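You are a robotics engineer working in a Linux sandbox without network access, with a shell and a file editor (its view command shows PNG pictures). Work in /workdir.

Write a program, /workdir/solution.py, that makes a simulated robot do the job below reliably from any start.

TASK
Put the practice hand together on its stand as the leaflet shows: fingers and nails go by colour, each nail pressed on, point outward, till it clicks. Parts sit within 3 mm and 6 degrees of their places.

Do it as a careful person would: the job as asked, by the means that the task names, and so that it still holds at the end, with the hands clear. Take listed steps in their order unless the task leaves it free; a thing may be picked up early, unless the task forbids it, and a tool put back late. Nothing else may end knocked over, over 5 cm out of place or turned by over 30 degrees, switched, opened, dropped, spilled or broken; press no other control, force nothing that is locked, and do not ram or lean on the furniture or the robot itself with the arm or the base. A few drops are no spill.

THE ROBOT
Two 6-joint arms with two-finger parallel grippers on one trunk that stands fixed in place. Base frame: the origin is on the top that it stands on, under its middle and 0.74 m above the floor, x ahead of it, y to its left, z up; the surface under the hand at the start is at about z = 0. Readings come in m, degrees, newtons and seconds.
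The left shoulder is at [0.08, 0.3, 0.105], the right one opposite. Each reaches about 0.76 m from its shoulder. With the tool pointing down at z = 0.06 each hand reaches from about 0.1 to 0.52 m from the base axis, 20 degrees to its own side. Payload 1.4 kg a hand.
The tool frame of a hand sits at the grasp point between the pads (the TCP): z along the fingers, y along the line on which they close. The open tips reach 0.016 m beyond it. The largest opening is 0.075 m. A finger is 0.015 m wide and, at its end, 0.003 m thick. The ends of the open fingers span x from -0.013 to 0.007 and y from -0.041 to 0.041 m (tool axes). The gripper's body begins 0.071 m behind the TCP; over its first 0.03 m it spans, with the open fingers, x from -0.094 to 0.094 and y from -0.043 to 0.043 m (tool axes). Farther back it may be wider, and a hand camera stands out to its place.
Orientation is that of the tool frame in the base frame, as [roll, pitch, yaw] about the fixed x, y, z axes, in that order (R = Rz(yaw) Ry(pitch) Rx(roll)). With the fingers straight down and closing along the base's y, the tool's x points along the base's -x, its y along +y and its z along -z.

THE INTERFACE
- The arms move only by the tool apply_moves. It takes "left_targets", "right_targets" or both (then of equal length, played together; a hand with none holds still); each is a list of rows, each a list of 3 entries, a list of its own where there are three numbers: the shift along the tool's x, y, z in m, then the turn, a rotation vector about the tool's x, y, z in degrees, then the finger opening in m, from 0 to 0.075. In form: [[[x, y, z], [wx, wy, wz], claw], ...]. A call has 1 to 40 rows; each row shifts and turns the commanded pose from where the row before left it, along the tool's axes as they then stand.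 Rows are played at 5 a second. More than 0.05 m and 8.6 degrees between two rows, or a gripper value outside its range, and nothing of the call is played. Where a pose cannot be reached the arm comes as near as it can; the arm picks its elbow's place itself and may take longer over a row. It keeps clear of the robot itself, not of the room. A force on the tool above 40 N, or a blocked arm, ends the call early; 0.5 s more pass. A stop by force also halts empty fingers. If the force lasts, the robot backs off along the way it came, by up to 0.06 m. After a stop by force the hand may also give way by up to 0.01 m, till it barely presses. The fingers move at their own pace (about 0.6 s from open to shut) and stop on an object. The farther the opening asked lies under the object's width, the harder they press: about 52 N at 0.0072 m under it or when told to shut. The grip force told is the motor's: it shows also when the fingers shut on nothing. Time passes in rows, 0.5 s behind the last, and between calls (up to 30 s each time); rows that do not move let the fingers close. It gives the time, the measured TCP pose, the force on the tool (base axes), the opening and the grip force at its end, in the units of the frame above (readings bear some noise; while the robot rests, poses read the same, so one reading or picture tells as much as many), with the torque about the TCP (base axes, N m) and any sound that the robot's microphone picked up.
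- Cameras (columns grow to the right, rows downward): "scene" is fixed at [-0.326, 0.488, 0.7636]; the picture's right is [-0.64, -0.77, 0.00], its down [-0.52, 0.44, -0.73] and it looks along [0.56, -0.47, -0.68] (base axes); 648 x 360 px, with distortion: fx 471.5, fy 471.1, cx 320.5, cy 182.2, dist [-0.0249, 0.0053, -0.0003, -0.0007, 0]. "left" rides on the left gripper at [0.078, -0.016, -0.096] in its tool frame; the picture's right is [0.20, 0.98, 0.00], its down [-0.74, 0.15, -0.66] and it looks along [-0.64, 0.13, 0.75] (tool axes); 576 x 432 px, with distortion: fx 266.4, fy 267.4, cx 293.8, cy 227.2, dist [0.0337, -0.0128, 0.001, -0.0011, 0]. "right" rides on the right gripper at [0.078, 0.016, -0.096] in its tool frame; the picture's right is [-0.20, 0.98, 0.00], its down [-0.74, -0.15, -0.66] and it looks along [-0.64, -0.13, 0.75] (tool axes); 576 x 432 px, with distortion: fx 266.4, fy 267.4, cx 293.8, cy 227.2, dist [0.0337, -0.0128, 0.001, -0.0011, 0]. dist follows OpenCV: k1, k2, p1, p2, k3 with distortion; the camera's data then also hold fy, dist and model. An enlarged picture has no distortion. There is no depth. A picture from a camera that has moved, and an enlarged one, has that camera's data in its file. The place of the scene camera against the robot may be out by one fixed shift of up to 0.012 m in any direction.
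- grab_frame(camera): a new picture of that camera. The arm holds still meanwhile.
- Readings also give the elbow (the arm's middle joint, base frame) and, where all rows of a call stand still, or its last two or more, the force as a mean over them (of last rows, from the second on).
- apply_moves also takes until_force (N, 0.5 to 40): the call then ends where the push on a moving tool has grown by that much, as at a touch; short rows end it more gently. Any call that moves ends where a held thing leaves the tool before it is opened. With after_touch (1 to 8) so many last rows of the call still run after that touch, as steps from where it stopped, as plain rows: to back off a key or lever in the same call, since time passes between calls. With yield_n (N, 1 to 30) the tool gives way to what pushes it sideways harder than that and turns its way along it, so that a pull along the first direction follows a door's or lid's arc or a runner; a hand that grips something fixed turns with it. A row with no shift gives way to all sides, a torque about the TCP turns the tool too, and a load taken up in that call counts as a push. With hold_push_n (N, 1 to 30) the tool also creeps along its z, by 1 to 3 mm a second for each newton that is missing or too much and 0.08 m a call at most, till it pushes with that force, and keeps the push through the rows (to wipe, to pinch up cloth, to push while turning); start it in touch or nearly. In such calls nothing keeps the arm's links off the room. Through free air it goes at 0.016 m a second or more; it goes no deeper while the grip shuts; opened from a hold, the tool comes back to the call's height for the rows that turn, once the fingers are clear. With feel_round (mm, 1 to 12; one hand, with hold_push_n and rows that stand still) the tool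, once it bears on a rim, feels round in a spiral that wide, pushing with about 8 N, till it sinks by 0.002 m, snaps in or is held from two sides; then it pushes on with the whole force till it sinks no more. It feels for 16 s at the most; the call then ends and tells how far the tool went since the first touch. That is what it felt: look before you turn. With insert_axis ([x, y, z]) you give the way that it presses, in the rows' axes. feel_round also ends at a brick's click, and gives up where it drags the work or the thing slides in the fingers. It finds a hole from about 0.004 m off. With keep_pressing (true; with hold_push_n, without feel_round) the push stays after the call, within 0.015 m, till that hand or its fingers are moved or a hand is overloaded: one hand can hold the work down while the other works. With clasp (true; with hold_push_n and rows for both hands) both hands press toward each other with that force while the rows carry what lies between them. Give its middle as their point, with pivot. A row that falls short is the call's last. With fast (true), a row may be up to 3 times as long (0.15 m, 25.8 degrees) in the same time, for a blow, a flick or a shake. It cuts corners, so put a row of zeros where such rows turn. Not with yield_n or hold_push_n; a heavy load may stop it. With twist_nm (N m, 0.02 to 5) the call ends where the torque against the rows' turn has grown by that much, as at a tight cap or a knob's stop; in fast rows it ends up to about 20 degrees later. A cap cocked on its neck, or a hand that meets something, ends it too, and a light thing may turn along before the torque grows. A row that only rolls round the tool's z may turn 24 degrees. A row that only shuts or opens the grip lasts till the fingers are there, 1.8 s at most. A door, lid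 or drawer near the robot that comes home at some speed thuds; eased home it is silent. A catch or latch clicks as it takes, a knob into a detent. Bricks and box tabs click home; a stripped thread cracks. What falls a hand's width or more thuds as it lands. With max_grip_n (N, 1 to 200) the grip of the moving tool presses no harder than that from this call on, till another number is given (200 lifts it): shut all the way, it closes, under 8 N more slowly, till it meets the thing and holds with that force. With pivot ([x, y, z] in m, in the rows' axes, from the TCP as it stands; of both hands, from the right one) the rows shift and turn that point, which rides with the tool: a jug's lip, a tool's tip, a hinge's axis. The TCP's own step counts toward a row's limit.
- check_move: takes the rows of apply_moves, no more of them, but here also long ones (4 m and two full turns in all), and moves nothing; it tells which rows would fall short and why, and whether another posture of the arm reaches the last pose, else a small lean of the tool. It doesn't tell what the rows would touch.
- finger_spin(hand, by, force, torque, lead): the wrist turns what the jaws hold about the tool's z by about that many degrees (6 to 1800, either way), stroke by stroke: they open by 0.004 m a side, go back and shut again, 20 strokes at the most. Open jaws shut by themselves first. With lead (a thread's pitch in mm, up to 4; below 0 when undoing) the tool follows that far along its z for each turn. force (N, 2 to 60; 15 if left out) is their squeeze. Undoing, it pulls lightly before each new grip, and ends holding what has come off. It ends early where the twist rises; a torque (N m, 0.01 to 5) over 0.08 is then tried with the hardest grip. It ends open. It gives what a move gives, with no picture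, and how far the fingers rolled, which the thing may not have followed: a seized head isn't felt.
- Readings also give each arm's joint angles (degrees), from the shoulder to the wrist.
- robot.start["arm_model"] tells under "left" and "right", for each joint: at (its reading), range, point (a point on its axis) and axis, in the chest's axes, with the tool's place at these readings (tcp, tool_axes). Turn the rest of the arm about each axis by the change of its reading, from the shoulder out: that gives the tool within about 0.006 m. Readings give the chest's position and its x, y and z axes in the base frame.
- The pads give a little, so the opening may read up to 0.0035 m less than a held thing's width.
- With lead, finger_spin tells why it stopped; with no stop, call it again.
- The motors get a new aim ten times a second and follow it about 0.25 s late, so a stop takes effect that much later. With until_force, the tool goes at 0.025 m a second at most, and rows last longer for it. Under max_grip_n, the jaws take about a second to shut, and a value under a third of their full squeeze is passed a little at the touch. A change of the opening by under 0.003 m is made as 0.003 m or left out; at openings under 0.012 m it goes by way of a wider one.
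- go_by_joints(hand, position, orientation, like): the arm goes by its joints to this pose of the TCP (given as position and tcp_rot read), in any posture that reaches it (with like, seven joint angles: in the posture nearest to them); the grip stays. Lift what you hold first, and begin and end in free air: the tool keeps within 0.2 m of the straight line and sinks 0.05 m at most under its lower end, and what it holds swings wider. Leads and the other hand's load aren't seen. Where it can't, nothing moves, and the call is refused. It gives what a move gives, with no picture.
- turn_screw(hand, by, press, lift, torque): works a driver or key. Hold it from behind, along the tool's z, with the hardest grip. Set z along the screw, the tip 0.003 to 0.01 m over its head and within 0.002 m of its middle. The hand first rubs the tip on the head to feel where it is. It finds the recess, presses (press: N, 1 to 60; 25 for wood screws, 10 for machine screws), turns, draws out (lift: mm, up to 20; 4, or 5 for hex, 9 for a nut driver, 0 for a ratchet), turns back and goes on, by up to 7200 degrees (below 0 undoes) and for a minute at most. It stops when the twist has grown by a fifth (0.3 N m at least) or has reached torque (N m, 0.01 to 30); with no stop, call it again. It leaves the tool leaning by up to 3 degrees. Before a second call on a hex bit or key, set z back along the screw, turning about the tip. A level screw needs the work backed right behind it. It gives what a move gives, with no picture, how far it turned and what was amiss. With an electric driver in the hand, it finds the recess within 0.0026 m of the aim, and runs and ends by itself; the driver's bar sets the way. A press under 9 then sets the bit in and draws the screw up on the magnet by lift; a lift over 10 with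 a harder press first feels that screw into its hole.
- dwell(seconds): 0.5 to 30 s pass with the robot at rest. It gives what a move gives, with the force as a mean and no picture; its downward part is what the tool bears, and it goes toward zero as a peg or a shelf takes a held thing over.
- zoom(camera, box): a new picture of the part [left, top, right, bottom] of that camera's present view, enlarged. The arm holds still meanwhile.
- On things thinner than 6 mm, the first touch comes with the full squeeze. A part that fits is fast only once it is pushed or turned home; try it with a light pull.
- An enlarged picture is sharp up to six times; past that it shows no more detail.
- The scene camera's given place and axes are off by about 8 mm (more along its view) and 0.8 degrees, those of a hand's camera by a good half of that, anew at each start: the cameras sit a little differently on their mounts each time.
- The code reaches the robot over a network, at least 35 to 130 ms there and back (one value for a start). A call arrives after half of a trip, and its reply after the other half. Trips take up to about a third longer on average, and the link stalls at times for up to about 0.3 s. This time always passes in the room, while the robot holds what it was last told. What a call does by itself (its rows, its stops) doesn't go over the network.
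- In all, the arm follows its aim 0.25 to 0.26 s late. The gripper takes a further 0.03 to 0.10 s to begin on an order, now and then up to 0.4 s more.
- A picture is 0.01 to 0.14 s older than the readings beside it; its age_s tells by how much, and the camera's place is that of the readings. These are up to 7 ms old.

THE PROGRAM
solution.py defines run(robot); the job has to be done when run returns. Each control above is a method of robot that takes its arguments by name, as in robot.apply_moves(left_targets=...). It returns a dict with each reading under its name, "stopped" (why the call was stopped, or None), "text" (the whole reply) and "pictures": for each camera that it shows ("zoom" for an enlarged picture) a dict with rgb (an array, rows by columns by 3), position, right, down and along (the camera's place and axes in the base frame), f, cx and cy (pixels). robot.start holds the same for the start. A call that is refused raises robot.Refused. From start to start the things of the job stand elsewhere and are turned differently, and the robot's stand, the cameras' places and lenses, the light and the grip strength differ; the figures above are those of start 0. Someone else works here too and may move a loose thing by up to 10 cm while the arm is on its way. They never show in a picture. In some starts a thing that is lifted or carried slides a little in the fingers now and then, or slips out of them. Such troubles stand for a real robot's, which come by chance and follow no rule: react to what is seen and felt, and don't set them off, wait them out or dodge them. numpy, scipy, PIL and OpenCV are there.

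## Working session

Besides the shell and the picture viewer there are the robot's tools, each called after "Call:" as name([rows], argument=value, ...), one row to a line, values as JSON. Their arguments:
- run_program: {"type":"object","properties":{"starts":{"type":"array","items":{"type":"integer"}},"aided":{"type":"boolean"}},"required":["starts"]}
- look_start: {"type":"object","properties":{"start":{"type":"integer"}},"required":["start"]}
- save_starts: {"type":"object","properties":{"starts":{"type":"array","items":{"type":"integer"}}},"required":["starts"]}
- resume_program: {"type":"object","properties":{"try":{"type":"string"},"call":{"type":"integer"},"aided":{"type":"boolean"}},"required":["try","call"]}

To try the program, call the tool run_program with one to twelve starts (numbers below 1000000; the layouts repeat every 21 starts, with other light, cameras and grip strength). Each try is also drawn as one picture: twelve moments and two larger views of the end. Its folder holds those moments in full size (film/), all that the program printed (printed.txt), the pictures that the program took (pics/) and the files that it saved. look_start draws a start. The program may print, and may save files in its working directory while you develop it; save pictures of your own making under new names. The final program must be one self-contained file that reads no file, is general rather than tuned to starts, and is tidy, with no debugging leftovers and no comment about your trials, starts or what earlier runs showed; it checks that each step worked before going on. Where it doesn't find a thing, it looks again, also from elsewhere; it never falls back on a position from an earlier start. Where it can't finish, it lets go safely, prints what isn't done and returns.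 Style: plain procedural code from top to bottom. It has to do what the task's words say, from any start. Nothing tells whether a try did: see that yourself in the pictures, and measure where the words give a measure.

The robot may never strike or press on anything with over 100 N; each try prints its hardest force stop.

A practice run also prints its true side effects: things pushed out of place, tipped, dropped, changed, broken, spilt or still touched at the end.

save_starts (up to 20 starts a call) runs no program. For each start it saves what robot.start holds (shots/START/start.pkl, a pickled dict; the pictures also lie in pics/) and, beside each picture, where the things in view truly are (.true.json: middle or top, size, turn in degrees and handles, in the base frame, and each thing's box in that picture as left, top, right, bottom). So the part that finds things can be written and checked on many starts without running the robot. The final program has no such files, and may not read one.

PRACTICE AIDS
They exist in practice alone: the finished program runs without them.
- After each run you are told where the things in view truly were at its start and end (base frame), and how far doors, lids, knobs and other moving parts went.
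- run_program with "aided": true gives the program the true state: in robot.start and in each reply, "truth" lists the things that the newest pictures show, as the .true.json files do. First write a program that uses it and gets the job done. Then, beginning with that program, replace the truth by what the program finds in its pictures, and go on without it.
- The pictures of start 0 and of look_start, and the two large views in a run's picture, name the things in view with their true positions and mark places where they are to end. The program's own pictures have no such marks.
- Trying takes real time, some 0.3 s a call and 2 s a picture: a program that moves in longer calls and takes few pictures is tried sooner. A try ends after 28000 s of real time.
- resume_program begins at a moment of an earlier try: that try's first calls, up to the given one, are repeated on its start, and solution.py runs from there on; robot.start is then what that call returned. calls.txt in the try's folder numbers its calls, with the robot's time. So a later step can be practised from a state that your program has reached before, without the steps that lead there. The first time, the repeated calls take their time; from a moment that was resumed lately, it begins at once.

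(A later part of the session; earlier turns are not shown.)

```bash
cd /workdir && cat src/60_moving.py src/30_arm.py
```

```text
# ---------------------------------------------------------------- moving
# The joints are springs with dry friction: each comes to rest a little short of its aim. How much
# is learnt as the arm moves, and a push is made by leading the aims farther beyond the joints.

def read_pose(reply, side):
    turn = Rotation.from_euler("xyz", reply[side + "_tcp_rot"], degrees=True)
    return frame(turn.as_matrix(), reply[side + "_position"])


def read_joints(arm, tool):
    """Joint angles from a read tool pose. The angles that are told settle what the pose leaves vague."""
    q, (swing, lean, _, elbow, wrist, neck, roll) = joints_for(arm.base, tool), arm.angles
    mirror = -np.sign(arm.foot[Y])
    told = np.array([mirror * swing, lean, elbow, wrist, mirror * (neck - 90), mirror * roll]) * DEG
    slopes = step_between(tool, links(arm.base, q + 1e-6 * np.eye(6))[-1]) / 1e-6 * DEG / spread(1, 1, 1, 0.4, 0.4, 0.4)
    return q + np.linalg.solve(slopes @ slopes.T + np.eye(6), told - q)


def note_reading(job, arm, reply, on_the_way=()):
    arm.angles, arm.opening = reply[arm.side + "_joint angles"], max(reply[arm.side + "_opening"], 0.0)
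    reached = read_joints(arm, read_pose(reply, arm.side))
    note_joints(job, arm, np.array([q for q in on_the_way if abs(q[0] - reached[0]) > DEG] + [reached]))


def rows_for(arm, aims):
    """Rows that lead from the present aim through joint aims, split where they would be too long."""
    corners = np.vstack([arm.aim, aims])
    tools = links(arm.base, corners)[-1]
    steps = step_between(tools[:-1], tools[1:])
    counts = np.maximum(length(steps[:, :3]) / 0.042, length(steps[:, 3:]) / (7.5 * DEG)).astype(int) + 1
    between = [np.linspace(start, end, count + 1)[1:] for start, end, count in zip(corners, aims, counts)]
    tools = links(arm.base, np.vstack([arm.aim] + between))[-1]
    steps = step_between(np.eye(4), inverse(tools[:-1]) @ tools[1:])
    return [[step[:3].tolist(), (step[3:] / DEG).tolist(), float(arm.grip)] for step in steps]


def listen(job, reply):
    """Note the time of a reply, and whether the part at hand was heard to click."""
    job.time = reply.get("t", job.time)
    job.part.clicked |= any(sound in str(reply.get("heard", "")) for sound in ("snap", "click"))
    return reply


def renew_aim(job, arm):
    """Rows are steps from the robot's aim, so give it an aim that is known, right where the arm is."""
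    aim, arm.adrift = arm.q + USUAL_LEAD, False
    tool = links(arm.base, aim)[-1]
    try:
        reply = job.robot.go_by_joints(
            hand=arm.side, position=tool[:3, 3].tolist(), like=list(arm.angles),
            orientation=Rotation.from_matrix(tool[:3, :3]).as_euler("xyz", degrees=True).tolist())
    except job.robot.Refused as refusal:
        say('REFUSED', refusal)
        return
    arm.aim, arm.lead = aim, USUAL_LEAD
    note_reading(job, arm, reply)
    say('renewed', arm.side, ((arm.aim - arm.q) / DEG).round(2).tolist())


def send(job, arm, aims, **options):
    """Play joint aims in one call, and see that it ran to its end with the load still in the jaws."""
    reply = listen(job, job.robot.apply_moves(**{arm.side + "_targets": rows_for(arm, aims)}, **options))
    stopped, fell_short = reply["stopped"], "out of reach" in reply["text"]
    note_reading(job, arm, reply, [] if stopped or fell_short else aims[:-1])
    arm.aim = arm.q if stopped else aims[-1]
    for each in job.arms:
        each.adrift |= bool(stopped)
    if fell_short and not stopped:
        renew_aim(job, arm)
    if arm.load is not None and ("left the tool" in str(stopped) or arm.opening < arm.width / 2 - 2 * MM):
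        body = arm.load
        detach(job, arm, np.zeros(6))
        raise Setback(f"the {body.name} slipped out of the jaws")
    if stopped or fell_short:
        raise Setback(f"the {arm.side} arm stopped short")


def band_of(arm, q):
    """How far friction holds each joint from its aim. The shoulder's grows as the arm stretches out."""
    reach = length((links(arm.base, q)[2][..., :3, 3] - arm.foot)[..., :2])
    return arm.band * np.maximum(reach[..., None] / 0.32, 0.5) ** np.array([0, 1, 0, 0, 0, 0])


def lead_of(arm, q):
    """How far the aims have to lead the joints, with the weight of the load."""
    if arm.load is None:
        return arm.lead
    return arm.lead + HANDLING[arm.load.kind].weight * point_slopes(arm, arm.load.pose[:3, 3], q)[Z] / STIFFNESS


def learn_friction(arm, turned, ways):
    """Fit the band in which friction holds each joint to where the joint has come to rest."""
    ways = np.where(ways != 0, ways, np.sign(turned) * (np.abs(turned) > 0.1 * DEG))
    lag, band = arm.aim - arm.q - lead_of(arm, arm.q), band_of(arm, arm.q)
    beyond = lag - np.where(ways != 0, ways * band, np.clip(lag, -band, band))
    gain = 0.6 if np.abs(turned).max() < 10 * DEG else 0.3
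    arm.lead = np.clip(arm.lead + np.where(ways != 0, gain, 1) * np.clip(beyond, -0.6 * DEG, 0.6 * DEG), -2 * DEG, 2 * DEG)
    arm.band = np.clip(arm.band + 0.15 * ways * beyond * (gain > 0.5), 0.7 * FRICTION_BAND, 1.5 * FRICTION_BAND)


def follow(job, arm, path, free=True):
    """Move through read joint angles, a row for each."""
    aims, ways, before, start = [], np.zeros(6), arm.q, arm.q
    for q in path:
        moving = np.abs(q - before) > 0.02 * DEG
        ways, before = np.where(moving, np.sign(q - before), ways), np.where(moving, q, before)
        aims.append(q + lead_of(arm, q) + ways * band_of(arm, q))
    for first in range(0, len(aims), 30):
        send(job, arm, aims[first:first + 30])
    if free:
        miss = step_between(*links(arm.base, np.array([path[-1], arm.q]))[-1])
        H.misses.append(np.r_[np.abs(arm.q - start).max(), miss, arm.lead, arm.band, start, path[-1], arm.aim, arm.q, H.t])
        if length(miss[:3]) > 0.02 or length(miss[3:]) > 4 * DEG:
            say('DESYNC', arm.side, mmdeg(miss), 'at', arm.q / DEG)
            renew_aim(job, arm)
            raise Setback(f"the {arm.side} arm was held up")
        learn_friction(arm, arm.q - start, ways)


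def line_between(start, end, pace):
    """Poses along a straight line from after its start to its end, at most pace metres apart."""
    step = step_between(start, end)
    count = int(max(1, np.ceil(length(step[:3]) / pace), np.ceil(length(step[3:]) / (5 * DEG))))
    return nudged(start, np.linspace(0, 1, count + 1)[1:, None] * step)


def path_through(arm, tools):
    path = readings_for(arm, np.array(tools))
    if joint_room(path).min() < -JOINT_RESERVE:
        raise Setback(f"the {arm.side} arm cannot reach")
    return path


def glide(job, arm, tool, pace=0.015, free=True):
    """Move the tool along a straight line."""
    follow(job, arm, path_through(arm, line_between(tool_pose(arm), tool, pace)), free)


def sweep(arm, start, end):
    """Joint angles on the way from start to end, eased at both ends and close enough together to be rows."""
    tools = links(arm.base, np.linspace(start, end, 21))[-1]
    steps = step_between(tools[:-1], tools[1:])
    count = int(20 * max(length(steps[:, :3]).max() / 0.03, length(steps[:, 3:]).max() / (6 * DEG))) + 1
    shares = np.r_[0.4, np.arange(1, count), count - 0.4, count] / count
    return start + shares[:, None] * (end - start)


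def point_slopes(arm, spot, q=None):
    """How a spot of the tool moves with each joint (3 x 6), where the arm is or at joint angles q."""
    q = arm.q if q is None else q
    places = carry(links(arm.base, q + np.vstack([np.zeros(6), 1e-6 * np.eye(6)]))[-1], [spot])[:, 0]
    return (places[1:] - places[0]).T / 1e-6


def spot_at(arm, spot):
    return carry(tool_pose(arm), [spot])[0]


def home_in(job, arm, spot, target, tolerance, drop=0.0):
    """Bring a spot of the tool to where the shoulder alone would lower it by drop onto a target.

    The wrist and the shoulder are moved first, since they take the finest steps.
    """
    lead = arm.lead
    for attempt in range(8):
        slopes = point_slopes(arm, spot)
        miss = target - spot_at(arm, spot) + drop * slopes[:, 1] / slopes[Z, 1]
        if attempt > 2 and length(miss) > 5 * MM:
            arm.lead = lead
            raise Setback(f"something is in the way of the {arm.side} hand")
        shares = (slopes * (0.005, 0.3, 0.005, 1, 1, 0)).T
        turns = shares @ np.linalg.solve(slopes @ shares, miss)
        shifts = np.abs(turns) * length(slopes.T) / tolerance / (1, 6 if drop else 1, 1, 1, 1, 1)
        if shifts.max() < 1:
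            return
        follow(job, arm, [arm.q + np.clip(turns, -2 * DEG, 2 * DEG) * (shifts > 0.7)])


def sink(job, arm, depth):
    """Lower the tool by the shoulder alone, which leaves the wrist as it was set. What it meets stops it gently."""
    level, downward = spot_at(arm, TIP)[Z] - depth, -np.eye(6)[1] / point_slopes(arm, TIP)[Z, 1]
    follow(job, arm, np.linspace(arm.q, arm.q + depth * downward, 5)[1:], free=False)
    for _ in range(2):
        short = spot_at(arm, TIP)[Z] - level
        if short > 0.7 * MM:
            send(job, arm, [arm.aim + min(short, 4 * MM) * downward] * 2)


def push(job, arm, tools, spot, force):
    """Lead the tool through poses while a spot of it pushes with a force in N, given in the base's axes."""
    send(job, arm, path_through(arm, tools) + arm.lead + force @ point_slopes(arm, spot) / STIFFNESS)


def press(job, arm, spot, forces):
    """Push straight down with growing forces until the part clicks, then ease off.

    It also ends where the spot skids aside by more than the wrist's give makes it seem to.
    """
    start = tool_pose(arm)

    def bear(force):
        push(job, arm, [raised(start, spot_at(arm, spot)[Z] - carry(start, [spot])[0, Z])] * 2, spot, -force * UP)
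        return spot_at(arm, spot) - carry(start, [spot])[0]

    for force in forces:
        moved = bear(force)
        say(' force', force, moved * 1000)
        if moved[Z] < -0.02 or length(moved[:2]) > (3.5 + 0.3 * force) * MM or job.part.clicked:
            break
    bear(0.4 * force)
    bear(0)


def set_opening(job, arm, opening, force=200):
    """Open or shut the jaws where they are, and wait for them."""
    arm.grip = opening
    send(job, arm, np.tile(arm.q + arm.lead, (2 if force > 60 else 7, 1)), max_grip_n=force)

# ---------------------------------------------------------------- arm model

UPPER_ARM = 0.264
FOREARM = (0.245, 0.06)
WRIST = 0.074
SHOULDER_OUT = 0.02
SHOULDER_HEIGHT = 0.105
FLANGE = spin(Y, np.pi / 2) @ shift(0.044, 0, 0.1663)
JOINT_LOW = np.array([-140, -22, 29, -84, -82, -114]) * DEG
JOINT_HIGH = np.array([140, 105, 142, 84, 82, 114]) * DEG
JOINT_RESERVE = 3 * DEG
LOOKOUT = np.array([0, -10, 70, 80, 0, 0]) * DEG
PERCH = np.array([0, -10, 48, 80, 0, 0]) * DEG
DOWN = spin(Y, np.pi)
LINK_RADIUS = 0.05
STIFFNESS = np.array([80, 80, 80, 10, 10, 10])
MASSES = (1.47, 0.98, 0.47, 0.40, 0.5)
# By joint: its give per N m of load, the play that the load takes up, the play that it trails by,
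# how far its aim usually leads it, the band round that in which friction holds it, and the spread
# of its fixed and of its passing error.
GIVE = np.array([0, 0.05, 0, 0.37, 0.38, 0]) * DEG
LOADED_PLAY = np.array([0, 0, 0, 0.1, 0.12, 0]) * DEG
TRAILING_PLAY = np.array([0.17, 0.03, 0.02, 0.02, 0.05, 0.03]) * DEG
USUAL_LEAD = np.array([0, -0.1, -0.3, 0.2, 0, 0]) * DEG
FRICTION_BAND = np.array([0.2, 0.55, 0.35, 0.3, 0.37, 0.29]) * DEG
BIAS_SPREAD = np.array([0.7, 0.8, 0.9, 2.5, 1.8, 2.5]) * DEG
SLACK_SPREAD = np.array([0.06, 0.04, 0.05, 0.1, 0.1, 0.2]) * DEG
USUAL_FOOTING = np.array([0, 0, -1.2 * MM, 0, -0.74 * DEG, 0])
FOOTING_SPREAD = np.array([15 * MM, 2.5 * MM, 3 * MM, 0.4 * DEG, 0.4 * DEG, 0])


def links(base, q):
    """The frames of shoulder, elbow, wrist, neck and tool at joint angles q (... x 6)."""
    q = np.moveaxis(np.asarray(q), -1, 0)
    shoulder = base @ spin(Z, q[0]) @ shift(SHOULDER_OUT) @ spin(Y, q[1])
    elbow = shoulder @ shift(z=UPPER_ARM) @ spin(Y, q[2] - np.pi / 2)
    wrist = elbow @ shift(FOREARM[0], 0, FOREARM[1]) @ spin(Y, q[3])
    neck = wrist @ shift(WRIST) @ spin(Z, -q[4])
    return shoulder, elbow, wrist, neck, neck @ spin(X, q[5]) @ FLANGE


def joints_for(base, tool):
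    """Joint angles that put the tool at a pose, or at each of many; NaN where it is too far."""
    neck = inverse(base) @ tool @ inverse(FLANGE)
    out = neck[..., :3, 3]
    swing = np.arctan2(out[..., Y], out[..., X])
    axes = spin(Z, -swing) @ neck
    pitch = np.arctan2(-axes[..., 2, 0], axes[..., 0, 0])
    pitch = np.where(pitch < -np.pi / 2, pitch + 2 * np.pi, pitch)
    radius = length(out[..., :2]) - SHOULDER_OUT - WRIST * np.cos(pitch)
    height = out[..., Z] + WRIST * np.sin(pitch)
    forearm = np.hypot(*FOREARM)
    cosine = (radius ** 2 + height ** 2 - UPPER_ARM ** 2 - forearm ** 2) / (2 * UPPER_ARM * forearm)
    bend = np.where(np.abs(cosine) < 1, np.arccos(np.clip(cosine, -1, 1)), np.nan)
    lean = np.arctan2(radius, height) - np.arctan2(forearm * np.sin(bend), UPPER_ARM + forearm * np.cos(bend))
    elbow = bend + np.arctan2(FOREARM[1], FOREARM[0])
    return np.stack([swing, lean, elbow, pitch + np.pi / 2 - lean - elbow,
                     np.arcsin(np.clip(-axes[..., 1, 0], -1, 1)),
                     np.arctan2(-axes[..., 1, 2], axes[..., 1, 1])], -1)


def joint_room(q):
    """How far the tightest joint is from its limit; below zero beyond it."""
    return np.nan_to_num(np.minimum(q - JOINT_LOW, JOINT_HIGH - q).min(-1), nan=-1.0)


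def droop(base, q):
    """How far each joint gives under the arm's own weight."""
    shoulder, elbow, wrist, neck, tool = links(base, q)
    places = [pose[..., :3, 3] for pose in (shoulder, elbow, wrist, neck)]
    middles = [(places[0] + places[1]) / 2, (places[1] + places[2]) / 2, 0.2 * places[2] + 0.8 * places[3],
               places[3] + 0.01 * tool[..., :3, Z], places[3] + 0.08 * tool[..., :3, Z]]
    axes = [shoulder[..., :3, Y]] * 3 + [-neck[..., :3, Z]]
    torques = np.zeros(np.shape(q))
    for joint, (place, axis) in enumerate(zip(places, axes)):
        lever = sum(mass * (middle - place) for mass, middle in zip(MASSES[joint:], middles[joint:]))
        torques[..., joint + 1] = (np.cross(lever, (0, 0, -9.81)) * axis).sum(-1)
    return GIVE * torques + LOADED_PLAY * np.tanh(torques / 0.05)


def joint_errors(arm, q, errors):
    """True minus read joint angles. An arm's errors are six biases, six slacks and a nudge of its base."""
    return errors[..., :6] + errors[..., 6:12] + droop(arm.base, q) + TRAILING_PLAY * arm.play


def true_links(arm, q, errors=None):
    """Where an arm's links truly are when its joints read q."""
    errors = arm.errors if errors is None else errors
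    return links(nudged(arm.base, errors[..., 12:]), q + joint_errors(arm, q, errors))


def tool_pose(arm, errors=None):
    return true_links(arm, arm.q, errors)[-1]


def readings_for(arm, tool):
    """What the joints have to read for the tool truly to be at a pose."""
    q = joints_for(nudged(arm.base, arm.errors[12:]), tool)
    return q - joint_errors(arm, q, arm.errors)
```

```bash
cd /workdir && grep -n "purple" runs/049_start482/log.txt | cut -c1-260 | tail -n 40; cat k3.py | head -60; cat ed.py; cat src/10_geometry.py | sed -n 1,137p | grep -n "^def \|^class "
```

```text
523:[1173] fit 220 left purple nail m0.94 n68 s1.1 [ 0.8 -0.6 -0.3 -0.2 -0.2 -0.2]
524:[1174] fit 221 left purple nail m0.93 n67 s1.0 [ 0.4 -0.5  0.  -0.2 -0.  -0.2]
526:[1185] fit 222 left purple nail m0.90 n43 s0.6 [ 0.4 -0.   0.6 -0.1 -0.2 -1.2]
528:[1185] peek purple nail 0.64 best 0 0.64
529:[1193] fit 223 left purple finger m0.50 n33 s1.5 [1.5 0.  0.5 0.2 0.3 0.8]
530:[1193] fit 224 left purple finger m0.76 n50 s3.7 [3.2 5.5 0.7 1.1 1.1 7.1]
531:[1196] fit 225 left purple nail m0.78 n39 s0.8 [-0.7  0.3  0.5 -0.3  0.5  0. ]
532:[1196] fit 226 left purple finger m0.81 n43 s2.2 [-0.5  0.6  0.5  0.3  1.3  1.1]
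533:[1198] fit 227 left purple finger m0.88 n28 s1.4 [-0.1  0.6  0.1  0.1  0.3  0.3]
548:[1219] fit 228 left purple nail m0.93 n67 s3.0 [ 0.9  2.   4.4  3.   3.3 -0.6]
549:[1219] review purple nail [-1.6  0.8  2.5  3.8 -0.8 -0.4] TRUE off [ 0.4 -0.1  4.9 -1. ] tilt 6
550:[1219] advance purple nail [-0.6  0.2  1.2  3.  -0.7 -0.7] seated True clicked False T [270.  61.  28.] yaw 66 tilt 6
552:[1220] fit 229 left purple nail m0.94 n68 s1.8 [-0.3 -0.8  0.1  0.4  0.6 -0.3]
553:[1222] fit 230 left purple nail m0.94 n60 s2.0 [ 0.7 -0.4  0.3  0.1  0.3 -0.2]
558:[1232] fit 231 left purple nail m0.94 n68 s2.2 [-1.   0.6 -0.7 -1.5  0.3 -1.7]
559:[1232] review purple nail [-1.   0.3  0.7  0.7  1.2 -2. ] TRUE off [ 0.4 -0.1  2.9 -4. ] tilt 2
560:[1232] advance purple nail [-0.4  0.1  0.3  0.5  0.7 -2.5] seated True clicked True T [270.  61.  26.] yaw 63 tilt 2
561:[1232] DONE purple nail TRUE off [ 0.4 -0.1  2.9 -4. ] tilt 2
568:[1234] fit 237 left purple finger m0.87 n103 s1.0 [-0.4  0.2 -0.1 -0.7  0.6  0.4]
574:[1240] fit 243 left purple finger m0.91 n82 s2.2 [ 0.9  0.  -0.6 -0.4 -0.5 -0.2]
590:[1240] advance purple finger [ 6.9  0.4 -1.1  2.5  0.8  8.8] seated False clicked False T [295.  50.  22.] yaw 67 tilt 4
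592:[1258] fit 244 right purple finger m0.84 n89 s1.1 [ 0.6  0.5  0.3 -0.3 -0.1  0. ]
593:[1259] fit 245 right purple finger m0.84 n87 s0.9 [ 0.2  0.4  0.2 -0.3 -0.1  0.1]
595:[1265] fit 246 right purple finger m0.51 n38 s1.2 [ 0.1  0.  -1.2  4.1  3.3 -0.1]
596:[1265] fit 247 right purple finger m0.51 n38 s0.7 [-0.2  0.1 -2.2  4.4  4.5 -0. ]
598:[1274] fit 248 right purple finger m0.75 n49 s2.0 [  5.7  -4.7 -12.2 -11.7 -15.2   0.3]
599:[1274] advance purple finger [-188.9  -32.5   31.3    0.7   31.9  173.9] seated False clicked False T [ 264. -158.   62.] yaw -125 tilt 22
601:[1277] fit 249 right purple finger m0.72 n51 s1.9 [ 1.4 -0.9 -4.3 -3.  -4.7 -0.3]
602:[1286] fit 250 right purple finger m0.83 n113 s2.4 [ 1.4 -1.5 -2.8 -3.6 -7.7 -0.7]
603:[1286] review purple finger [-187.4  -27.6   -0.4   -6.2    3.9  169.4] TRUE off [ 6.8 -1.   2.5  9. ] tilt 6
604:[1286] advance purple finger [-187.4  -27.6   -0.4   -6.2    3.9  169.4] seated False clicked False T [ 260. -160.   24.] yaw -133 tilt 6
606:[1290] fit 251 right purple finger m0.84 n103 s2.3 [ 1.  -0.8  0.7 -0.9 -1.6  0.1]
607:[1291] fit 252 right purple finger m0.83 n101 s0.8 [ 0.4 -0.1 -0.2 -0.4 -0.2 -0. ]
609:[1296] fit 253 right purple finger m0.69 n49 s1.7 [ 0.4 -0.6 -1.5 -6.5 -3.6 -0.2]
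611:[1296] peek purple finger 0.77 best 0 0.77
719:[1594] SETBACK the purple finger slipped out of the jaws
738:[1653] glimpse purple finger 0.57 True 0.78 93 [  -0.7 -558.5    0.1  135.6    0.3   -0.1]
792:[1862] FAILED purple finger TRUE off [   9.1 -860.   -14.5   23. ] tilt 90
825:[1936] glimpse purple finger 0.34 False 0.32 16 [ -11.5 -564.    -0.2  144.5    0.    -0. ]
848:[2017] glimpse purple finger 0.57 True 0.79 92 [  -1.  -558.1    0.1  135.9    0.2   -0.1]
from hx import *
import hx
from scipy.optimize import minimize,differential_evolution
P=hx._print
good,bad=pickle.load(open('v/keep.pkl','rb'));base=shift(.06,.3,SHOULDER_HEIGHT)
def pts(q):
    sh,el,wr,nk,tl=links(base,q)
    return [carry(el,[(x,0,.06) for x in np.linspace(.03,.245,8)]),carry(nk,[(-.03,0,.03),(0,0,.045),(0,0,0),(.04,0,0)]),carry(tl,GRIPPER_POINTS[:74]),carry(tl,GRIPPER_POINTS[74:]),carry(tl,jaw_points(.03))]
G,B=pts(good[::2]),pts(bad)
def dist(S,x0,slope):
    d=unit(np.array([slope,0,1]));return np.array([length(np.cross(p-(x0,0,0),d)).min(-1) for p in S])*1000
res=[]
for slope in(0,-.1,-.15,-.2,-.25,-.3):
  for x0 in(-.01,0,.01):
    g,b=dist(G,x0,slope),dist(B,x0,slope)
    def f(R):
        X=(b-R[:,None]).min(0);Y=(g-R[:,None]).min(0);return np.log1p((X/3)**2).mean()+np.log1p((np.minimum(Y,0)/3)**2).mean()
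    r=differential_evolution(f,[(30,110),(30,110),(5,70),(5,70),(5,70)],seed=0,maxiter=40,popsize=12)
    X=(b-r.x[:,None]).min(0);Y=(g-r.x[:,None]).min(0)
    P(slope,x0,'%.2f'%r.fun,r.x,np.percentile(X,[3,25,50,75,90,97]),np.percentile(Y,[.5,2,5]),np.bincount((b-r.x[:,None]).argmin(0)))
def sub(name,*pairs):
    import glob
    p=name if '/' in name or name.endswith('.py') else glob.glob('/workdir/src/%s*.py'%name)[0]
    s=open(p).read()
    for a,b in zip(pairs[::2],pairs[1::2]):
        assert a in s,(p,a);s=s.replace(a,b)
    open(p,'w').write(s)
22:class Setback(Exception):
28:def shift(x=0.0, y=0.0, z=0.0):
35:def spin(axis, angle):
45:def frame(axes, origin):
51:def inverse(pose):
55:def carry(pose, points):
60:def nudged(pose, step):
70:def step_between(start, end):
77:def raised(pose, height):
81:def heading(pose):
86:def length(vectors):
90:def dot(first, second):
94:def unit(vectors):
98:def combinations(*ranges):
102:def ring(x, y, z, radius, count=20):
107:def box(xs, ys, zs):
111:def prism(corners, bottom, top):
115:def solid(corners):
120:def gap_to(faces, points):
125:def gap_to_solids(solids, points):
129:def hides(faces, eye, points, margin):
```

```bash
cd /workdir && grep -n "SETBACK\|pick \|advance green finger\|deliver\|REFUSED\|FAILED" runs/049_start492/log.txt | cut -c1-220 | sed -n 1,90p; grep -h "advance palm" runs/049_start4{74,80,81,94,76,79}/log.txt | cut -c1-150; cat src/40_filter.py | sed -n 1,125p
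```

```text
141:[355] pick left [ -0.  -45.4  18.9  90.    0.  171. ] cost 1.2
146:[369] deliver [  2.9 -47.5  19.7  93.7   1.  170. ] seat inf rest 1.3 [497. 353.   0.   0.]
151:[383] pick left [  0.  -46.1  18.  -90.    0.  180. ] cost 0.2
156:[400] deliver [   1.6  -46.    18.   -90.5   -1.  -178.5] seat 0.2 rest 1.3 [481. 373.   0.   0.]
173:[439] pick right [ -4.7  30.2  21.1 -90.   16.  162. ] cost 2.5
178:[465] deliver [ -3.9  30.4  21.6 -90.1  17.  162.6] seat 0.9 rest 2.1 [235. -73.   0.   0.]
201:[506] pick left [   0.    36.8   18.6  -90.     0.  -171. ] cost 0.5
206:[527] deliver [  -0.3   37.6   17.4  -90.2    1.5 -170.8] seat 0.5 rest 1.6 [195.  99.   0.   0.]
223:[554] advance green finger [-386.8  195.3  -11.3    2.     3.1  -84. ] seated False clicked False T [-26. 116.   8.] yaw -40 tilt 0
224:[554] pick left [  -2.2   41.8   19.6  -90.     8.  -171. ] cost 1.7
227:[572] SETBACK the left arm stopped short
228:[572] advance green finger [-386.8  195.3  -11.3    2.     3.1  -84. ] seated False clicked False T [-26. 116.   8.] yaw -40 tilt 0
229:[572] pick left [ -2.3  44.8  19.9 -90.    8.  171. ] cost 2.5
232:[574] SETBACK the left arm stopped short
233:[574] advance green finger [-386.8  195.3  -11.3    2.     3.1  -84. ] seated False clicked False T [-26. 116.   8.] yaw -40 tilt 0
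234:[574] pick left [  -2.3   40.4   19.8  -90.     8.  -162. ] cost 2.9
237:[577] SETBACK the left arm stopped short
238:[577] advance green finger [-386.8  195.3  -11.3    2.     3.1  -84. ] seated False clicked False T [-26. 116.   8.] yaw -40 tilt 0
239:[577] pick left [ -2.3  44.8  19.9 -90.    8.  171. ] cost 3.6
242:[580] SETBACK the left arm stopped short
243:[580] advance green finger [-386.8  195.3  -11.3    2.     3.1  -84. ] seated False clicked False T [-26. 116.   8.] yaw -40 tilt 0
244:[580] pick left [  -2.3   40.4   19.8  -90.     8.  -162. ] cost 4.0
247:[582] SETBACK the left arm stopped short
248:[582] advance green finger [-386.8  195.3  -11.3    2.     3.1  -84. ] seated False clicked False T [-26. 116.   8.] yaw -40 tilt 0
249:[582] pick right [  -4.3   37.9   19.7  -90.    16.  -144. ] cost 4.3
250:[597] SETBACK the right arm finds no free way
251:[597] advance green finger [-386.8  195.3  -11.3    2.     3.1  -84. ] seated False clicked False T [-26. 116.   8.] yaw -40 tilt 0
252:[597] pick left [ -6.3  43.3  20.1 -90.   24.  180. ] cost 4.4
253:[597] SETBACK the left arm finds no free way
254:[597] advance green finger [-386.8  195.3  -11.3    2.     3.1  -84. ] seated False clicked False T [-26. 116.   8.] yaw -40 tilt 0
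255:[597] pick left [  -6.6   40.4   20.8  -90.    24.  -162. ] cost 4.8
256:[597] SETBACK the left arm finds no free way
257:[597] advance green finger [-386.8  195.3  -11.3    2.     3.1  -84. ] seated False clicked False T [-26. 116.   8.] yaw -40 tilt 0
258:[597] pick left [ -2.3  44.8  19.9 -90.    8.  171. ] cost 5.1
259:[597] SETBACK the left arm finds no free way
260:[597] advance green finger [-386.8  195.3  -11.3    2.     3.1  -84. ] seated False clicked False T [-26. 116.   8.] yaw -40 tilt 0
261:[597] pick left [  -2.2   39.1   19.6  -90.     8.  -153. ] cost 5.3
262:[597] SETBACK the left arm finds no free way
263:[597] advance green finger [-386.8  195.3  -11.3    2.     3.1  -84. ] seated False clicked False T [-26. 116.   8.] yaw -40 tilt 0
264:[597] pick right [  -4.3   37.9   19.7  -90.    16.  -144. ] cost 5.5
265:[597] SETBACK the right arm finds no free way
266:[597] advance green finger [-386.8  195.3  -11.3    2.     3.1  -84. ] seated False clicked False T [-26. 116.   8.] yaw -40 tilt 0
267:[597] pick left [ -2.3  44.8  19.9 -90.    8.  171. ] cost 6.1
268:[597] SETBACK the left arm finds no free way
269:[597] advance green finger [-386.8  195.3  -11.3    2.     3.1  -84. ] seated False clicked False T [-26. 116.   8.] yaw -40 tilt 0
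270:[597] pick left [  -2.2   39.1   19.6  -90.     8.  -153. ] cost 6.3
271:[597] SETBACK the left arm finds no free way
272:[597] advance green finger [-386.8  195.3  -11.3    2.     3.1  -84. ] seated False clicked False T [-26. 116.   8.] yaw -40 tilt 0
273:[597] pick left [  -8.6   40.4   20.8  -90.    32.  -162. ] cost 6.4
274:[597] SETBACK the left arm finds no free way
275:[597] advance green finger [-386.8  195.3  -11.3    2.     3.1  -84. ] seated False clicked False T [-26. 116.   8.] yaw -40 tilt 0
276:[597] pick right [  -4.3   37.9   19.7  -90.    16.  -144. ] cost 6.6
277:[597] SETBACK the right arm finds no free way
278:[597] advance green finger [-386.8  195.3  -11.3    2.     3.1  -84. ] seated False clicked False T [-26. 116.   8.] yaw -40 tilt 0
279:[597] pick left [ -6.3  43.3  20.1 -90.   24.  180. ] cost 6.9
280:[597] SETBACK the left arm finds no free way
281:[597] advance green finger [-386.8  195.3  -11.3    2.     3.1  -84. ] seated False clicked False T [-26. 116.   8.] yaw -40 tilt 0
282:[597] pick right [  -4.3   37.9   19.7  -90.    16.  -144. ] cost 7.3
283:[597] SETBACK the right arm finds no free way
284:[597] advance green finger [-386.8  195.3  -11.3    2.     3.1  -84. ] seated False clicked False T [-26. 116.   8.] yaw -40 tilt 0
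285:[597] pick left [  -2.2   39.1   19.6  -90.     8.  -153. ] cost 7.5
286:[597] SETBACK the left arm finds no free way
287:[597] advance green finger [-386.8  195.3  -11.3    2.     3.1  -84. ] seated False clicked False T [-26. 116.   8.] yaw -40 tilt 0
288:[597] pick left [ -2.3  44.8  19.9 -90.    8.  171. ] cost 7.6
289:[597] SETBACK the left arm finds no free way
290:[597] advance green finger [-386.8  195.3  -11.3    2.     3.1  -84. ] seated False clicked False T [-26. 116.   8.] yaw -40 tilt 0
291:[597] pick left [  -8.6   40.4   20.8  -90.    32.  -162. ] cost 7.9
292:[597] SETBACK the left arm finds no free way
293:[597] advance green finger [-386.8  195.3  -11.3    2.     3.1  -84. ] seated False clicked False T [-26. 116.   8.] yaw -40 tilt 0
294:[597] pick left [ -8.2  43.3  20.1 -90.   32.  180. ] cost 8.5
295:[597] SETBACK the left arm finds no free way
296:[597] advance green finger [-386.8  195.3  -11.3    2.     3.1  -84. ] seated False clicked False T [-26. 116.   8.] yaw -40 tilt 0
297:[597] pick right [  -4.3   37.9   19.7  -90.    16.  -144. ] cost 8.3
298:[597] SETBACK the right arm finds no free way
299:[597] advance green finger [-386.8  195.3  -11.3    2.     3.1  -84. ] seated False clicked False T [-26. 116.   8.] yaw -40 tilt 0
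300:[597] pick left [  -2.2   39.1   19.6  -90.     8.  -153. ] cost 8.6
301:[597] SETBACK the left arm finds no free way
302:[597] advance green finger [-386.8  195.3  -11.3    2.     3.1  -84. ] seated False clicked False T [-26. 116.   8.] yaw -40 tilt 0
303:[597] pick left [ -2.3  44.8  19.9 -90.    8.  171. ] cost 8.7
304:[597] SETBACK the left arm finds no free way
305:[597] FAILED green finger TRUE off [-387.4  192.2  -12.5  -83.5] tilt 0
310:[634] pick left [   0.    38.    18.6  -90.     0.  -171. ] cost 0.5
315:[657] deliver [  -0.1   38.1   19.3  -90.3    0.  -171.4] seat 0.4 rest 1.3 [223. 119.   0.   0.]
333:[688] pick left [  0.   30.5  18.  -90.    0.  180. ] cost 0.5
338:[700] deliver [  -0.2   31.2   18.6  -89.5    0.4 -179.7] seat 0.4 rest 1.4 [225. 131.   0.   0.]
368:[824] pick left [ -0.   -2.1  15.9 -90.    0.  171. ] cost 0.4
373:[850] deliver [ -0.6  -1.7  15.5 -89.9   1.8 171.3] seat 0.1 rest 2.0 [315.   3. -24.   0.]
409:[924] deliver [  -1.4  -11.5    9.1  -94.4    0.7 -136.5] seat inf rest 8.8 [163.  51. -24.   0.]
421:[959] deliver [ -0.1 -11.5   9.6  90.9  -1.7 131.3] seat inf rest 7.9 [133.  75. -24.   0.]
433:[987] deliver [  0.7 -10.1   8.3  91.7   1.8 127.3] seat inf rest 7.3 [137.  17. -24.   0.]
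[148] advance palm [-200.3  -31.1  -11.7   -0.     0.2  -18. ] seated False clicked False T [297. 169.  11.] yaw -118 tilt 0
[187] advance palm [-0.  -0.3  0.  -0.   0.  -1. ] seated True clicked False T [288. -30.  23.] yaw -101 tilt 0
[1080] advance palm [-0.8 -0.6 -0.1 -0.1 -0.3 -1.2] seated True clicked False T [288. -30.  23.] yaw -101 tilt 0
[209] advance palm [ 313.5  106.9  -12.3   -0.     0.1 -158.2] seated False clicked False T [252. 239.  11.] yaw -69 tilt 0
[236] advance palm [194.7 129.5 -12.1  -0.   -0.1 162.7] seated False clicked False T [231. 122.  11.] yaw -109 tilt 0
[294] advance palm [ 0.   0.1 -0.   0.   0.1 -0.1] seated True clicked False T [360. -86.  23.] yaw 89 tilt 0
[880] advance palm [ 0.2  0.2  0.1  0.1  0.  -0.1] seated True clicked False T [360. -87.  23.] yaw 89 tilt 0
[176] advance palm [218.1  47.9 -12.1  -0.   -0.1  26.3] seated False clicked False T [299. 395.  11.] yaw 114 tilt 0
[214] advance palm [ 0.1  0.5  0.  -0.   0.   0.3] seated True clicked False T [331. 170.  23.] yaw 88 tilt 0
[1134] advance palm [ 0.4  0.3  0.5  0.2  0.4 -0.3] seated True clicked False T [331. 172.  23.] yaw 87 tilt 0
[1207] advance palm [ 0.1  0.2  0.5  0.1  0.3 -1.1] seated True clicked False T [331. 172.  23.] yaw 86 tilt 0
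[1248] advance palm [ 0.4  0.1  0.1  0.2  0.1 -1.5] seated True clicked False T [331. 172.  23.] yaw 86 tilt 0
[201] advance palm [ 239.4  130.4   -8.9    0.6    1.7 -139.6] seated False clicked False T [215. 363.  11.] yaw -43 tilt 0
[228] advance palm [238.5  66.   26.9 -12.1   6.9 -89.8] seated False clicked False T [279. 366.  47.] yaw 7 tilt 15
[239] advance palm [228.5  36.3 -12.5   0.    0.2 -96.3] seated False clicked False T [310. 358.  11.] yaw 1 tilt 0
[285] advance palm [-0.2 -0.5  0.   0.   0.  -0.8] seated True clicked False T [384. 132.  23.] yaw 96 tilt 0
[1024] advance palm [-0.1  1.3 -0.   0.3  0.4 -1.1] seated True clicked False T [384. 132.  23.] yaw 96 tilt 0
[151] advance palm [ 247.2  149.   -12.2    0.1    0.1 -124.8] seated False clicked False T [749.  90.  11.] yaw -125 tilt 0
[180] advance palm [  46.7  296.9  -11.9    0.2    0.4 -119.5] seated False clicked False T [551. 243.  11.] yaw -123 tilt 0
[202] advance palm [  31.2  258.5  -11.8   -0.1    0.1 -162.3] seated False clicked False T [538. 198.  11.] yaw -163 tilt 0
[236] advance palm [-295.7  228.4  -11.4    0.1    0.1   50.5] seated False clicked False T [204. 157.  11.] yaw 50 tilt 0
[293] advance palm [-0.5 -0.2 -0.   0.   0.  -0.6] seated True clicked False T [493. -67.  23.] yaw -1 tilt 0
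[1904] advance palm [-2.1  0.5 -0.   0.1  0.3 -1.2] seated True clicked False T [493. -66.  23.] yaw -1 tilt 0
[1934] advance palm [-2.1  0.8 -0.2  0.3  0.4 -1.2] seated True clicked False T [493. -66.  23.] yaw -1 tilt 0
[1972] advance palm [-1.8  0.8 -0.2  0.   0.4 -1.2] seated True clicked False T [493. -66.  23.] yaw -1 tilt 0
[124] advance palm [ 230.7   17.1  -12.4    0.     0.2 -172.6] seated False clicked False T [243.  -4.  11.] yaw -39 tilt 0
[166] advance palm [231.7  29.9 -12.4   0.    0.1   5.8] seated False clicked False T [248. -15.  11.] yaw 140 tilt 0
[214] advance palm [ 0.1 -0.1  0.   0.   0.  -0.1] seated True clicked False T [ 429. -165.   23.] yaw 133 tilt 0
[915] advance palm [ 0.6  0.1  0.   0.2  0.2 -0.8] seated True clicked False T [ 428. -166.   23.] yaw 133 tilt 0

# ---------------------------------------------------------------- what is known, and how well

def claim_slots(job, spreads):
    """Make room in the filter for more unknowns."""
    first = len(job.covariance)
    job.covariance = np.pad(job.covariance, (0, len(spreads)))
    slots = np.arange(first, first + len(spreads))
    job.covariance[slots, slots] = np.square(spreads)
    return slots


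def new_body(job, name, kind, form=None, colour=None):
    """Something with a pose: in the base frame, or in the tool frame while a hand has it."""
    body = Record(name=name, kind=kind, shape=form, colour=colour, pose=None, hand=None, seen=False, likeness=0.0,
                  seated=False, clicked=False, parent=None, seat=None, slots=claim_slots(job, np.zeros(6)))
    job.bodies.append(body)
    return body


def spread(x, y, z, about_x, about_y, about_z):
    """Standard deviations of a pose, given in mm and degrees."""
    return np.array([x * MM, y * MM, z * MM, about_x * DEG, about_y * DEG, about_z * DEG])


def certainty(*deviations):
    """The information matrix for standard deviations of a pose in mm and degrees."""
    return np.diag(spread(*deviations) ** -2)


def assume(job, body, pose, spreads, hand=None):
    """Forget what was known of a body's pose and begin anew from a guess."""
    body.pose, body.hand = pose, hand
    job.covariance[body.slots, :] = job.covariance[:, body.slots] = 0
    job.covariance[body.slots, body.slots] = np.square(spreads)


def loosen(job, body, spreads, about=None):
    """Allow that a body has shifted, and turned about its origin or about a point in its outer frame."""
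    changes = np.diag(spreads)
    if about is not None:
        changes[:, :3] += np.cross(changes[:, 3:], body.pose[:3, 3] - about)
    job.covariance[np.ix_(body.slots, body.slots)] += changes.T @ changes


def place_of(body, changes=None):
    """A body's pose in the base frame, if need be for each row of changes to the unknowns."""
    pose = body.pose if changes is None else nudged(body.pose, changes[..., body.slots])
    if body.hand is None:
        return pose
    errors = None if changes is None else body.hand.errors + changes[..., body.hand.slots]
    return tool_pose(body.hand, errors) @ pose


def slopes_of(job, pose_for):
    """A pose that depends on the unknowns, and its slopes by them (6 x unknowns)."""
    poses = pose_for(np.vstack([np.zeros(len(job.covariance)), 1e-6 * np.eye(len(job.covariance))]))
    return poses[0], step_between(poses[0], poses[1:]).T / 1e-6


def rebase(job, body, pose_for, spreads, hand=None):
    """Give a body a pose that follows from other unknowns, keeping the ties between them."""
    pose, slopes = slopes_of(job, pose_for)
    ties = slopes @ job.covariance
    job.covariance[body.slots, :] = ties
    job.covariance[:, body.slots] = ties.T
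    job.covariance[np.ix_(body.slots, body.slots)] = ties @ slopes.T + np.diag(np.square(spreads))
    body.pose, body.hand = pose, hand


def attach(job, body, arm, spreads):
    rebase(job, body, lambda changes: inverse(place_of(arm.jaws, changes)) @ place_of(body, changes), spreads, arm)
    arm.load = body


def detach(job, arm, spreads):
    body, arm.load = arm.load, None
    body.seen = False
    if body.kind == "palm":
        body.shape = palm_shape()
    rebase(job, body, lambda changes: place_of(body, changes), spreads)


def sighting(job, camera, body):
    """A body's expected pose before a camera, with its slopes and covariance."""
    pose, slopes = slopes_of(job, lambda changes: inverse(place_of(camera, changes)) @ place_of(body, changes))
    return pose, slopes, slopes @ job.covariance @ slopes.T + 1e-12 * np.eye(6)


def apply_changes(job, changes):
    for arm in job.arms:
        arm.errors = arm.errors + changes[arm.slots]
    for body in job.bodies:
        if body.pose is not None:
            body.pose = nudged(body.pose, changes[body.slots])


def learn(job, camera, body, seen, information):
    """Take in a body's pose before a camera, known with this information matrix."""
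    total = np.zeros(len(job.covariance))
    for _ in range(3):
        expected, slopes, prior = sighting(job, camera, body)
        gain = job.covariance @ slopes.T @ np.linalg.solve(np.eye(6) + information @ prior, information)
        changes = gain @ (step_between(expected, seen) + slopes @ total) - total
        apply_changes(job, changes)
        total += changes
    job.covariance -= gain @ slopes @ job.covariance
    job.covariance = (job.covariance + job.covariance.T) / 2


def note_joints(job, arm, path):
    """Follow an arm along read joint angles; what was learnt of its slack fades as it moves."""
    path = np.vstack([arm.q, path])
    for turns in np.diff(path, axis=0):
        arm.play = np.clip(arm.play - turns / (0.15 * DEG), -1, 1)
    moved = np.maximum(np.abs(path - arm.q).max(0) - 0.06 * DEG, 0)
    kept = np.exp(-moved / (4 * DEG) - moved.sum() / (60 * DEG))
    slots = arm.slots[6:12]
    arm.errors[6:12] *= kept
    job.covariance[slots, :] *= kept[:, None]
    job.covariance[:, slots] *= kept
    job.covariance[slots, slots] += (1 - kept ** 2) * SLACK_SPREAD ** 2
    job.covariance[arm.slots[:6], arm.slots[:6]] += (0.015 * DEG) ** 2 * moved.sum()
    arm.q = path[-1]
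```

```bash
cd /workdir && cat hx.py | sed -n 1,200p | cut -c1-200 | head -120; cat build.py; cat p6.py
```

```text
"dev harness: the program's source plus logging"
import glob,os,sys,time,pickle
SRC=os.environ.get('SRC','/workdir/src')
exec(compile(''.join(open(f).read() for f in sorted(glob.glob(SRC+'/*.py'))),'/workdir/v/all.py','exec'),globals())
np.set_printoptions(precision=1,suppress=True,linewidth=200)
H=Record(misses=[],calls=0,n=0,truth={},t=0,log=None,save=True,views=[],quiet=False,force=6,pull=2)
def say(*a):
    if H.log is None:H.log=open('log.txt','w')
    print('[%.0f]'%H.t,*a,file=H.log,flush=True)
def gap_to_shape(b,p):return gap_to_solids(b.shape.solids,p)
def mmdeg(v):return np.r_[v[:3]/MM,v[3:]/DEG]
class Spy:
    def __init__(s,r):s.r=r;s.start=r.start;s.Refused=r.Refused;s.note(r.start)
    def note(s,r):
        for o in r.get('truth') or []:H.truth[o['name']]=o
        H.t=r.get('t',H.t);return r
    def __getattr__(s,k):
        def f(**kw):
            H.calls+=1;r=s.note(getattr(s.r,k)(**kw))
            if r.get('stopped'):say('STOPPED',r['stopped'])
            for l in r['text'].split('\n'):
                if not l.startswith(('left_','right_','t:','chest','left joints allow','right joints allow')) and k not in('zoom','grab_frame') and l.strip() and l!=r.get('stopped'):say('TEXT',l[:200]
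            return r
        return f
def overlay(job,view,body,pose,col=(0,255,255),im=None):
    if im is None:im=np.ascontiguousarray((255*view.image[:,:,::-1]**.75).astype(np.uint8))
    line=outline(job,view,body,pose)
    for u in project(view,carry(pose,line.points)):cv2.circle(im,tuple(int(round(x*8)) for x in u),9,col,-1,cv2.LINE_AA,3)
    return im
_fit=fit_outline
def fit_outline(job,view,body,expected,prior,start=None):
    f=_fit(job,view,body,expected,prior,start)
    if H.quiet:return f
    H.n+=1
    if f:say('fit',H.n,view.camera.name,body.name,'m%.2f n%d s%.1f'%(f.match,f.count,f.surprise),mmdeg(step_between(view.pose@expected,view.pose@f.pose)))
    else:say('fit',H.n,view.camera.name,body.name,None)
    if H.save:
        im=overlay(job,view,body,expected,(255,0,0))
        if f:overlay(job,view,body,f.pose,im=im)
        cv2.imwrite('f%03d.jpg'%H.n,im)
        if f and H.save==2:pickle.dump(dict(image=(view.image*255+.5).astype(np.uint8),focal=view.focal,centre=view.centre,size=view.size,pose=view.pose,name=body.name,rel=f.pose,match=f.match,held=bo
    return f
def snap(job,camera,points=None,margin=.02):
    v=take_view(job,camera) if points is None else view_of(job,camera,np.array(points),margin);H.n+=1
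    cv2.imwrite('f%03d.jpg'%H.n,(255*v.image[:,:,::-1]**.75).astype(np.uint8));say('snap',H.n);return v
def tname(b):return {'stand':'hand stand','holder':'tip holder','palm':'practice palm','leaflet':'leaflet'}.get(b.kind) or b.colour+(' almond nail' if b.kind=='nail' else ' ball thumb' if b.colour=='r
def tpose(b):
    o=H.truth[tname(b)];T=shift(*o['centre'])@spin(Z,o['yaw']*DEG)
    if b.kind=='nail':return T@(spin(X,-o['tilt']*DEG) if o['tilt']<35 else spin(Y,o['tilt']*DEG))
    T=T@shift(z=-o['size'][2]/2)
    if b.kind=='palm':return T@shift(.0072,.0029)
    if b.kind=='finger':return T@shift(0,-o['size'][1]/2+.0064)
    return T
def tdiff(b):return mmdeg(step_between(tpose(b),place_of(b)))

def jump(job,arm,T):
    q=readings_for(arm,T);assert joint_room(q)>-.05,q/DEG
    return follow(job,arm,sweep(arm,arm.q,q))
def _pack(v,job):
    if isinstance(v,Record):
        for i,a in enumerate(job.arms):
            if v is a:return ('@arm',i)
        for i,b in enumerate(job.bodies):
            if v is b:return ('@body',i)
        return ('@rec',{k:_pack(x,job) for k,x in vars(v).items() if not callable(x)})
    if isinstance(v,list):return [_pack(x,job) for x in v]
    if isinstance(v,dict):return {k:_pack(x,job) for k,x in v.items() if k not in('pictures','arm_model')}
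    return v
def _unpack(v,job):
    if isinstance(v,tuple) and len(v)==2 and isinstance(v[0],str) and v[0][:1]=='@':
        return job.arms[v[1]] if v[0]=='@arm' else job.bodies[v[1]] if v[0]=='@body' else Record(**_unpack(v[1],job))
    if isinstance(v,list):return [_unpack(x,job) for x in v]
    if isinstance(v,dict):return {k:_unpack(x,job) for k,x in v.items()}
    return v
def checkpoint(job):
    np.save('misses.npy',np.array(H.misses))
    d=lambda r,skip:{k:_pack(v,job) for k,v in vars(r).items() if k not in skip}
    pickle.dump(dict(job=d(job,('robot','bodies','arms')),arms=[d(a,()) for a in job.arms],bodies=[d(b,('shape',)) for b in job.bodies],truth=H.truth,n=H.n),open('ck%d.pkl'%H.calls,'wb'));say('CHECKPO
def restore(robot,path):
    s=pickle.load(open('/workdir/runs/'+path,'rb'))
    job=new_job(Record(start=pickle.load(open('/workdir/shots/0/start.pkl','rb'))));job.robot=robot and Spy(robot)
    for r,d in zip([job]+job.arms+job.bodies,[s['job']]+s['arms']+s['bodies']):vars(r).update(_unpack(d,job))
    H.truth=s['truth'];H.n=s['n'];H.calls=int(path.split('ck')[-1][:-4]);return job
def hull_table(job):
    pts=[corners_of(b) for b in job.parts+[job.stand,job.holder] if b.pose is not None]+[np.array([[.06,.4,0],[.06,-.4,0],[0,0,0]])]
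    r,c=cells_of(np.vstack(pts),FINE);m=np.zeros(map_points(FINE).shape[:2],np.uint8)
    cv2.fillConvexPoly(m,cv2.convexHull(np.c_[c,r].astype(np.int32)),1);job.table=cv2.dilate(m,disc(25)[1])>0;job.known[:]=True
    if job.palm.pose[0,3]>.65:P=map_points(FINE);job.table=(P[...,1]<.36)&(P[...,1]>-.42)&(P[...,0]>0)
def tr(b):
    if tname(b) not in H.truth:return ''
    o=H.truth[tname(b)];return 'T %s yaw %d tilt %d'%(np.array(o['centre'])*1000,o['yaw'],o['tilt'])
def euler(P):return np.r_[P[:3,3]/MM,Rotation.from_matrix(P[:3,:3]).as_euler('ZXY',degrees=True)]
def toff(b):
    if b.parent is None or tname(b) not in H.truth or tname(b.parent) not in H.truth:return ''
    o=H.truth[tname(b)];S=tpose(b.parent)@b.seat;P=tpose(b)
    return 'TRUE off %s tilt %d'%(mmdeg(step_between(np.eye(4),inverse(S)@P))[[0,1,2,5]],o['tilt'])
H.obs=[];_learn=learn;_note=note_joints
def learn(job,camera,body,seen,information):
    a=camera.hand
    if a is not None and camera.kind=='camera':H.obs.append(dict(side=a.side,q=a.q.copy(),play=a.play,ways=getattr(a,'ways',np.zeros(6)).copy(),name=body.name,kind=body.kind,seen=seen,info=information
        true=tpose(body) if body.kind!='jaws' and tname(body) in H.truth else None,nominal=camera.nominal,mount=camera.pose.copy(),aim=a.aim.copy()))
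    _learn(job,camera,body,seen,information)
def note_joints(job,arm,path):
    w=getattr(arm,'ways',np.zeros(6));b=arm.q
    for q in np.atleast_2d(path):w=np.clip(w+(q-b)/(.15*DEG),-1,1);b=q
    arm.ways=w;_note(job,arm,path)
def dump():pickle.dump(H.obs,open('obs.pkl','wb'))
_survey=survey
def survey(job,view):
    q=H.quiet;H.quiet=True;_survey(job,view);H.quiet=q;H.n+=1
    im=np.ascontiguousarray((255*view.image[:,:,::-1]**.75).astype(np.uint8))
    for b in job.things:
        if b.pose is not None:overlay(job,view,b,inverse(view.pose)@place_of(b),(0,255,255) if b.likeness else (0,0,255),im)
    cv2.imwrite('f%03d.jpg'%H.n,im)
    say('survey',H.n,view.camera.name,' '.join('--' if b.pose is None else '%d'%length(tdiff(b)[:2]) if tname(b) in H.truth else '?' for b in job.things))
_fv=fit_views
def fit_views(*a):
    q=H.quiet;H.quiet=True;r=_fv(*a);H.quiet=q;return r
def show(job,view,body,guess):
    if H.save:H.n+=1;cv2.imwrite('f%03d.jpg'%H.n,overlay(job,view,body,inverse(view.pose)@guess.pose));say('guessed',H.n,guess.fit and 'm%.2f n%d'%(guess.fit.match,guess.fit.count))
import glob,sys
s=''.join(open(f).read() for f in sorted(glob.glob('/workdir/src/*.py'))).rstrip()+'\n'
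open('/workdir/v/all.py','w').write(s)
if len(sys.argv)>1:open(sys.argv[1],'w').write(s)
from hx import *
import hx
H.log=open('/dev/null','w')
job=restore(None,sys.argv[1]);body=[b for b in job.parts if b.name==sys.argv[2]][0]
room=survey_room(job,[body]);P=hx._print
P(euler(body.pose))
import inspect
src=open('src/86_helping.py').read()
src=src[src.index('def pinch_merits'):src.index('def best_pinch')].replace("    return merits","    H.m=np.full((6,)+merits.shape,np.nan);H.m[:,usable]=margins\n    return merits")
exec(src,vars(hx))
src=open('src/86_helping.py').read()
src=src[src.index('def best_pinch'):src.index('def slide_for')].replace("    best = np.unravel","    for s in range(len(sites)):\n        k=merits[s].argmax();_print(arm.side,s,'%.1f'%merits[s,k],H.m[:,s,k],'turn %d lean %d tilt %d open %d'%(turns[s,k]/DEG,leans[s,k]/DEG,tilts[s,k]/DEG,openings[s,k]/MM))\n    best = np.unravel")
exec(src,vars(hx))
for arm in job.arms:
    if arm.side[0] in sys.argv[3]:hx.best_pinch(job,room,arm,body)
```

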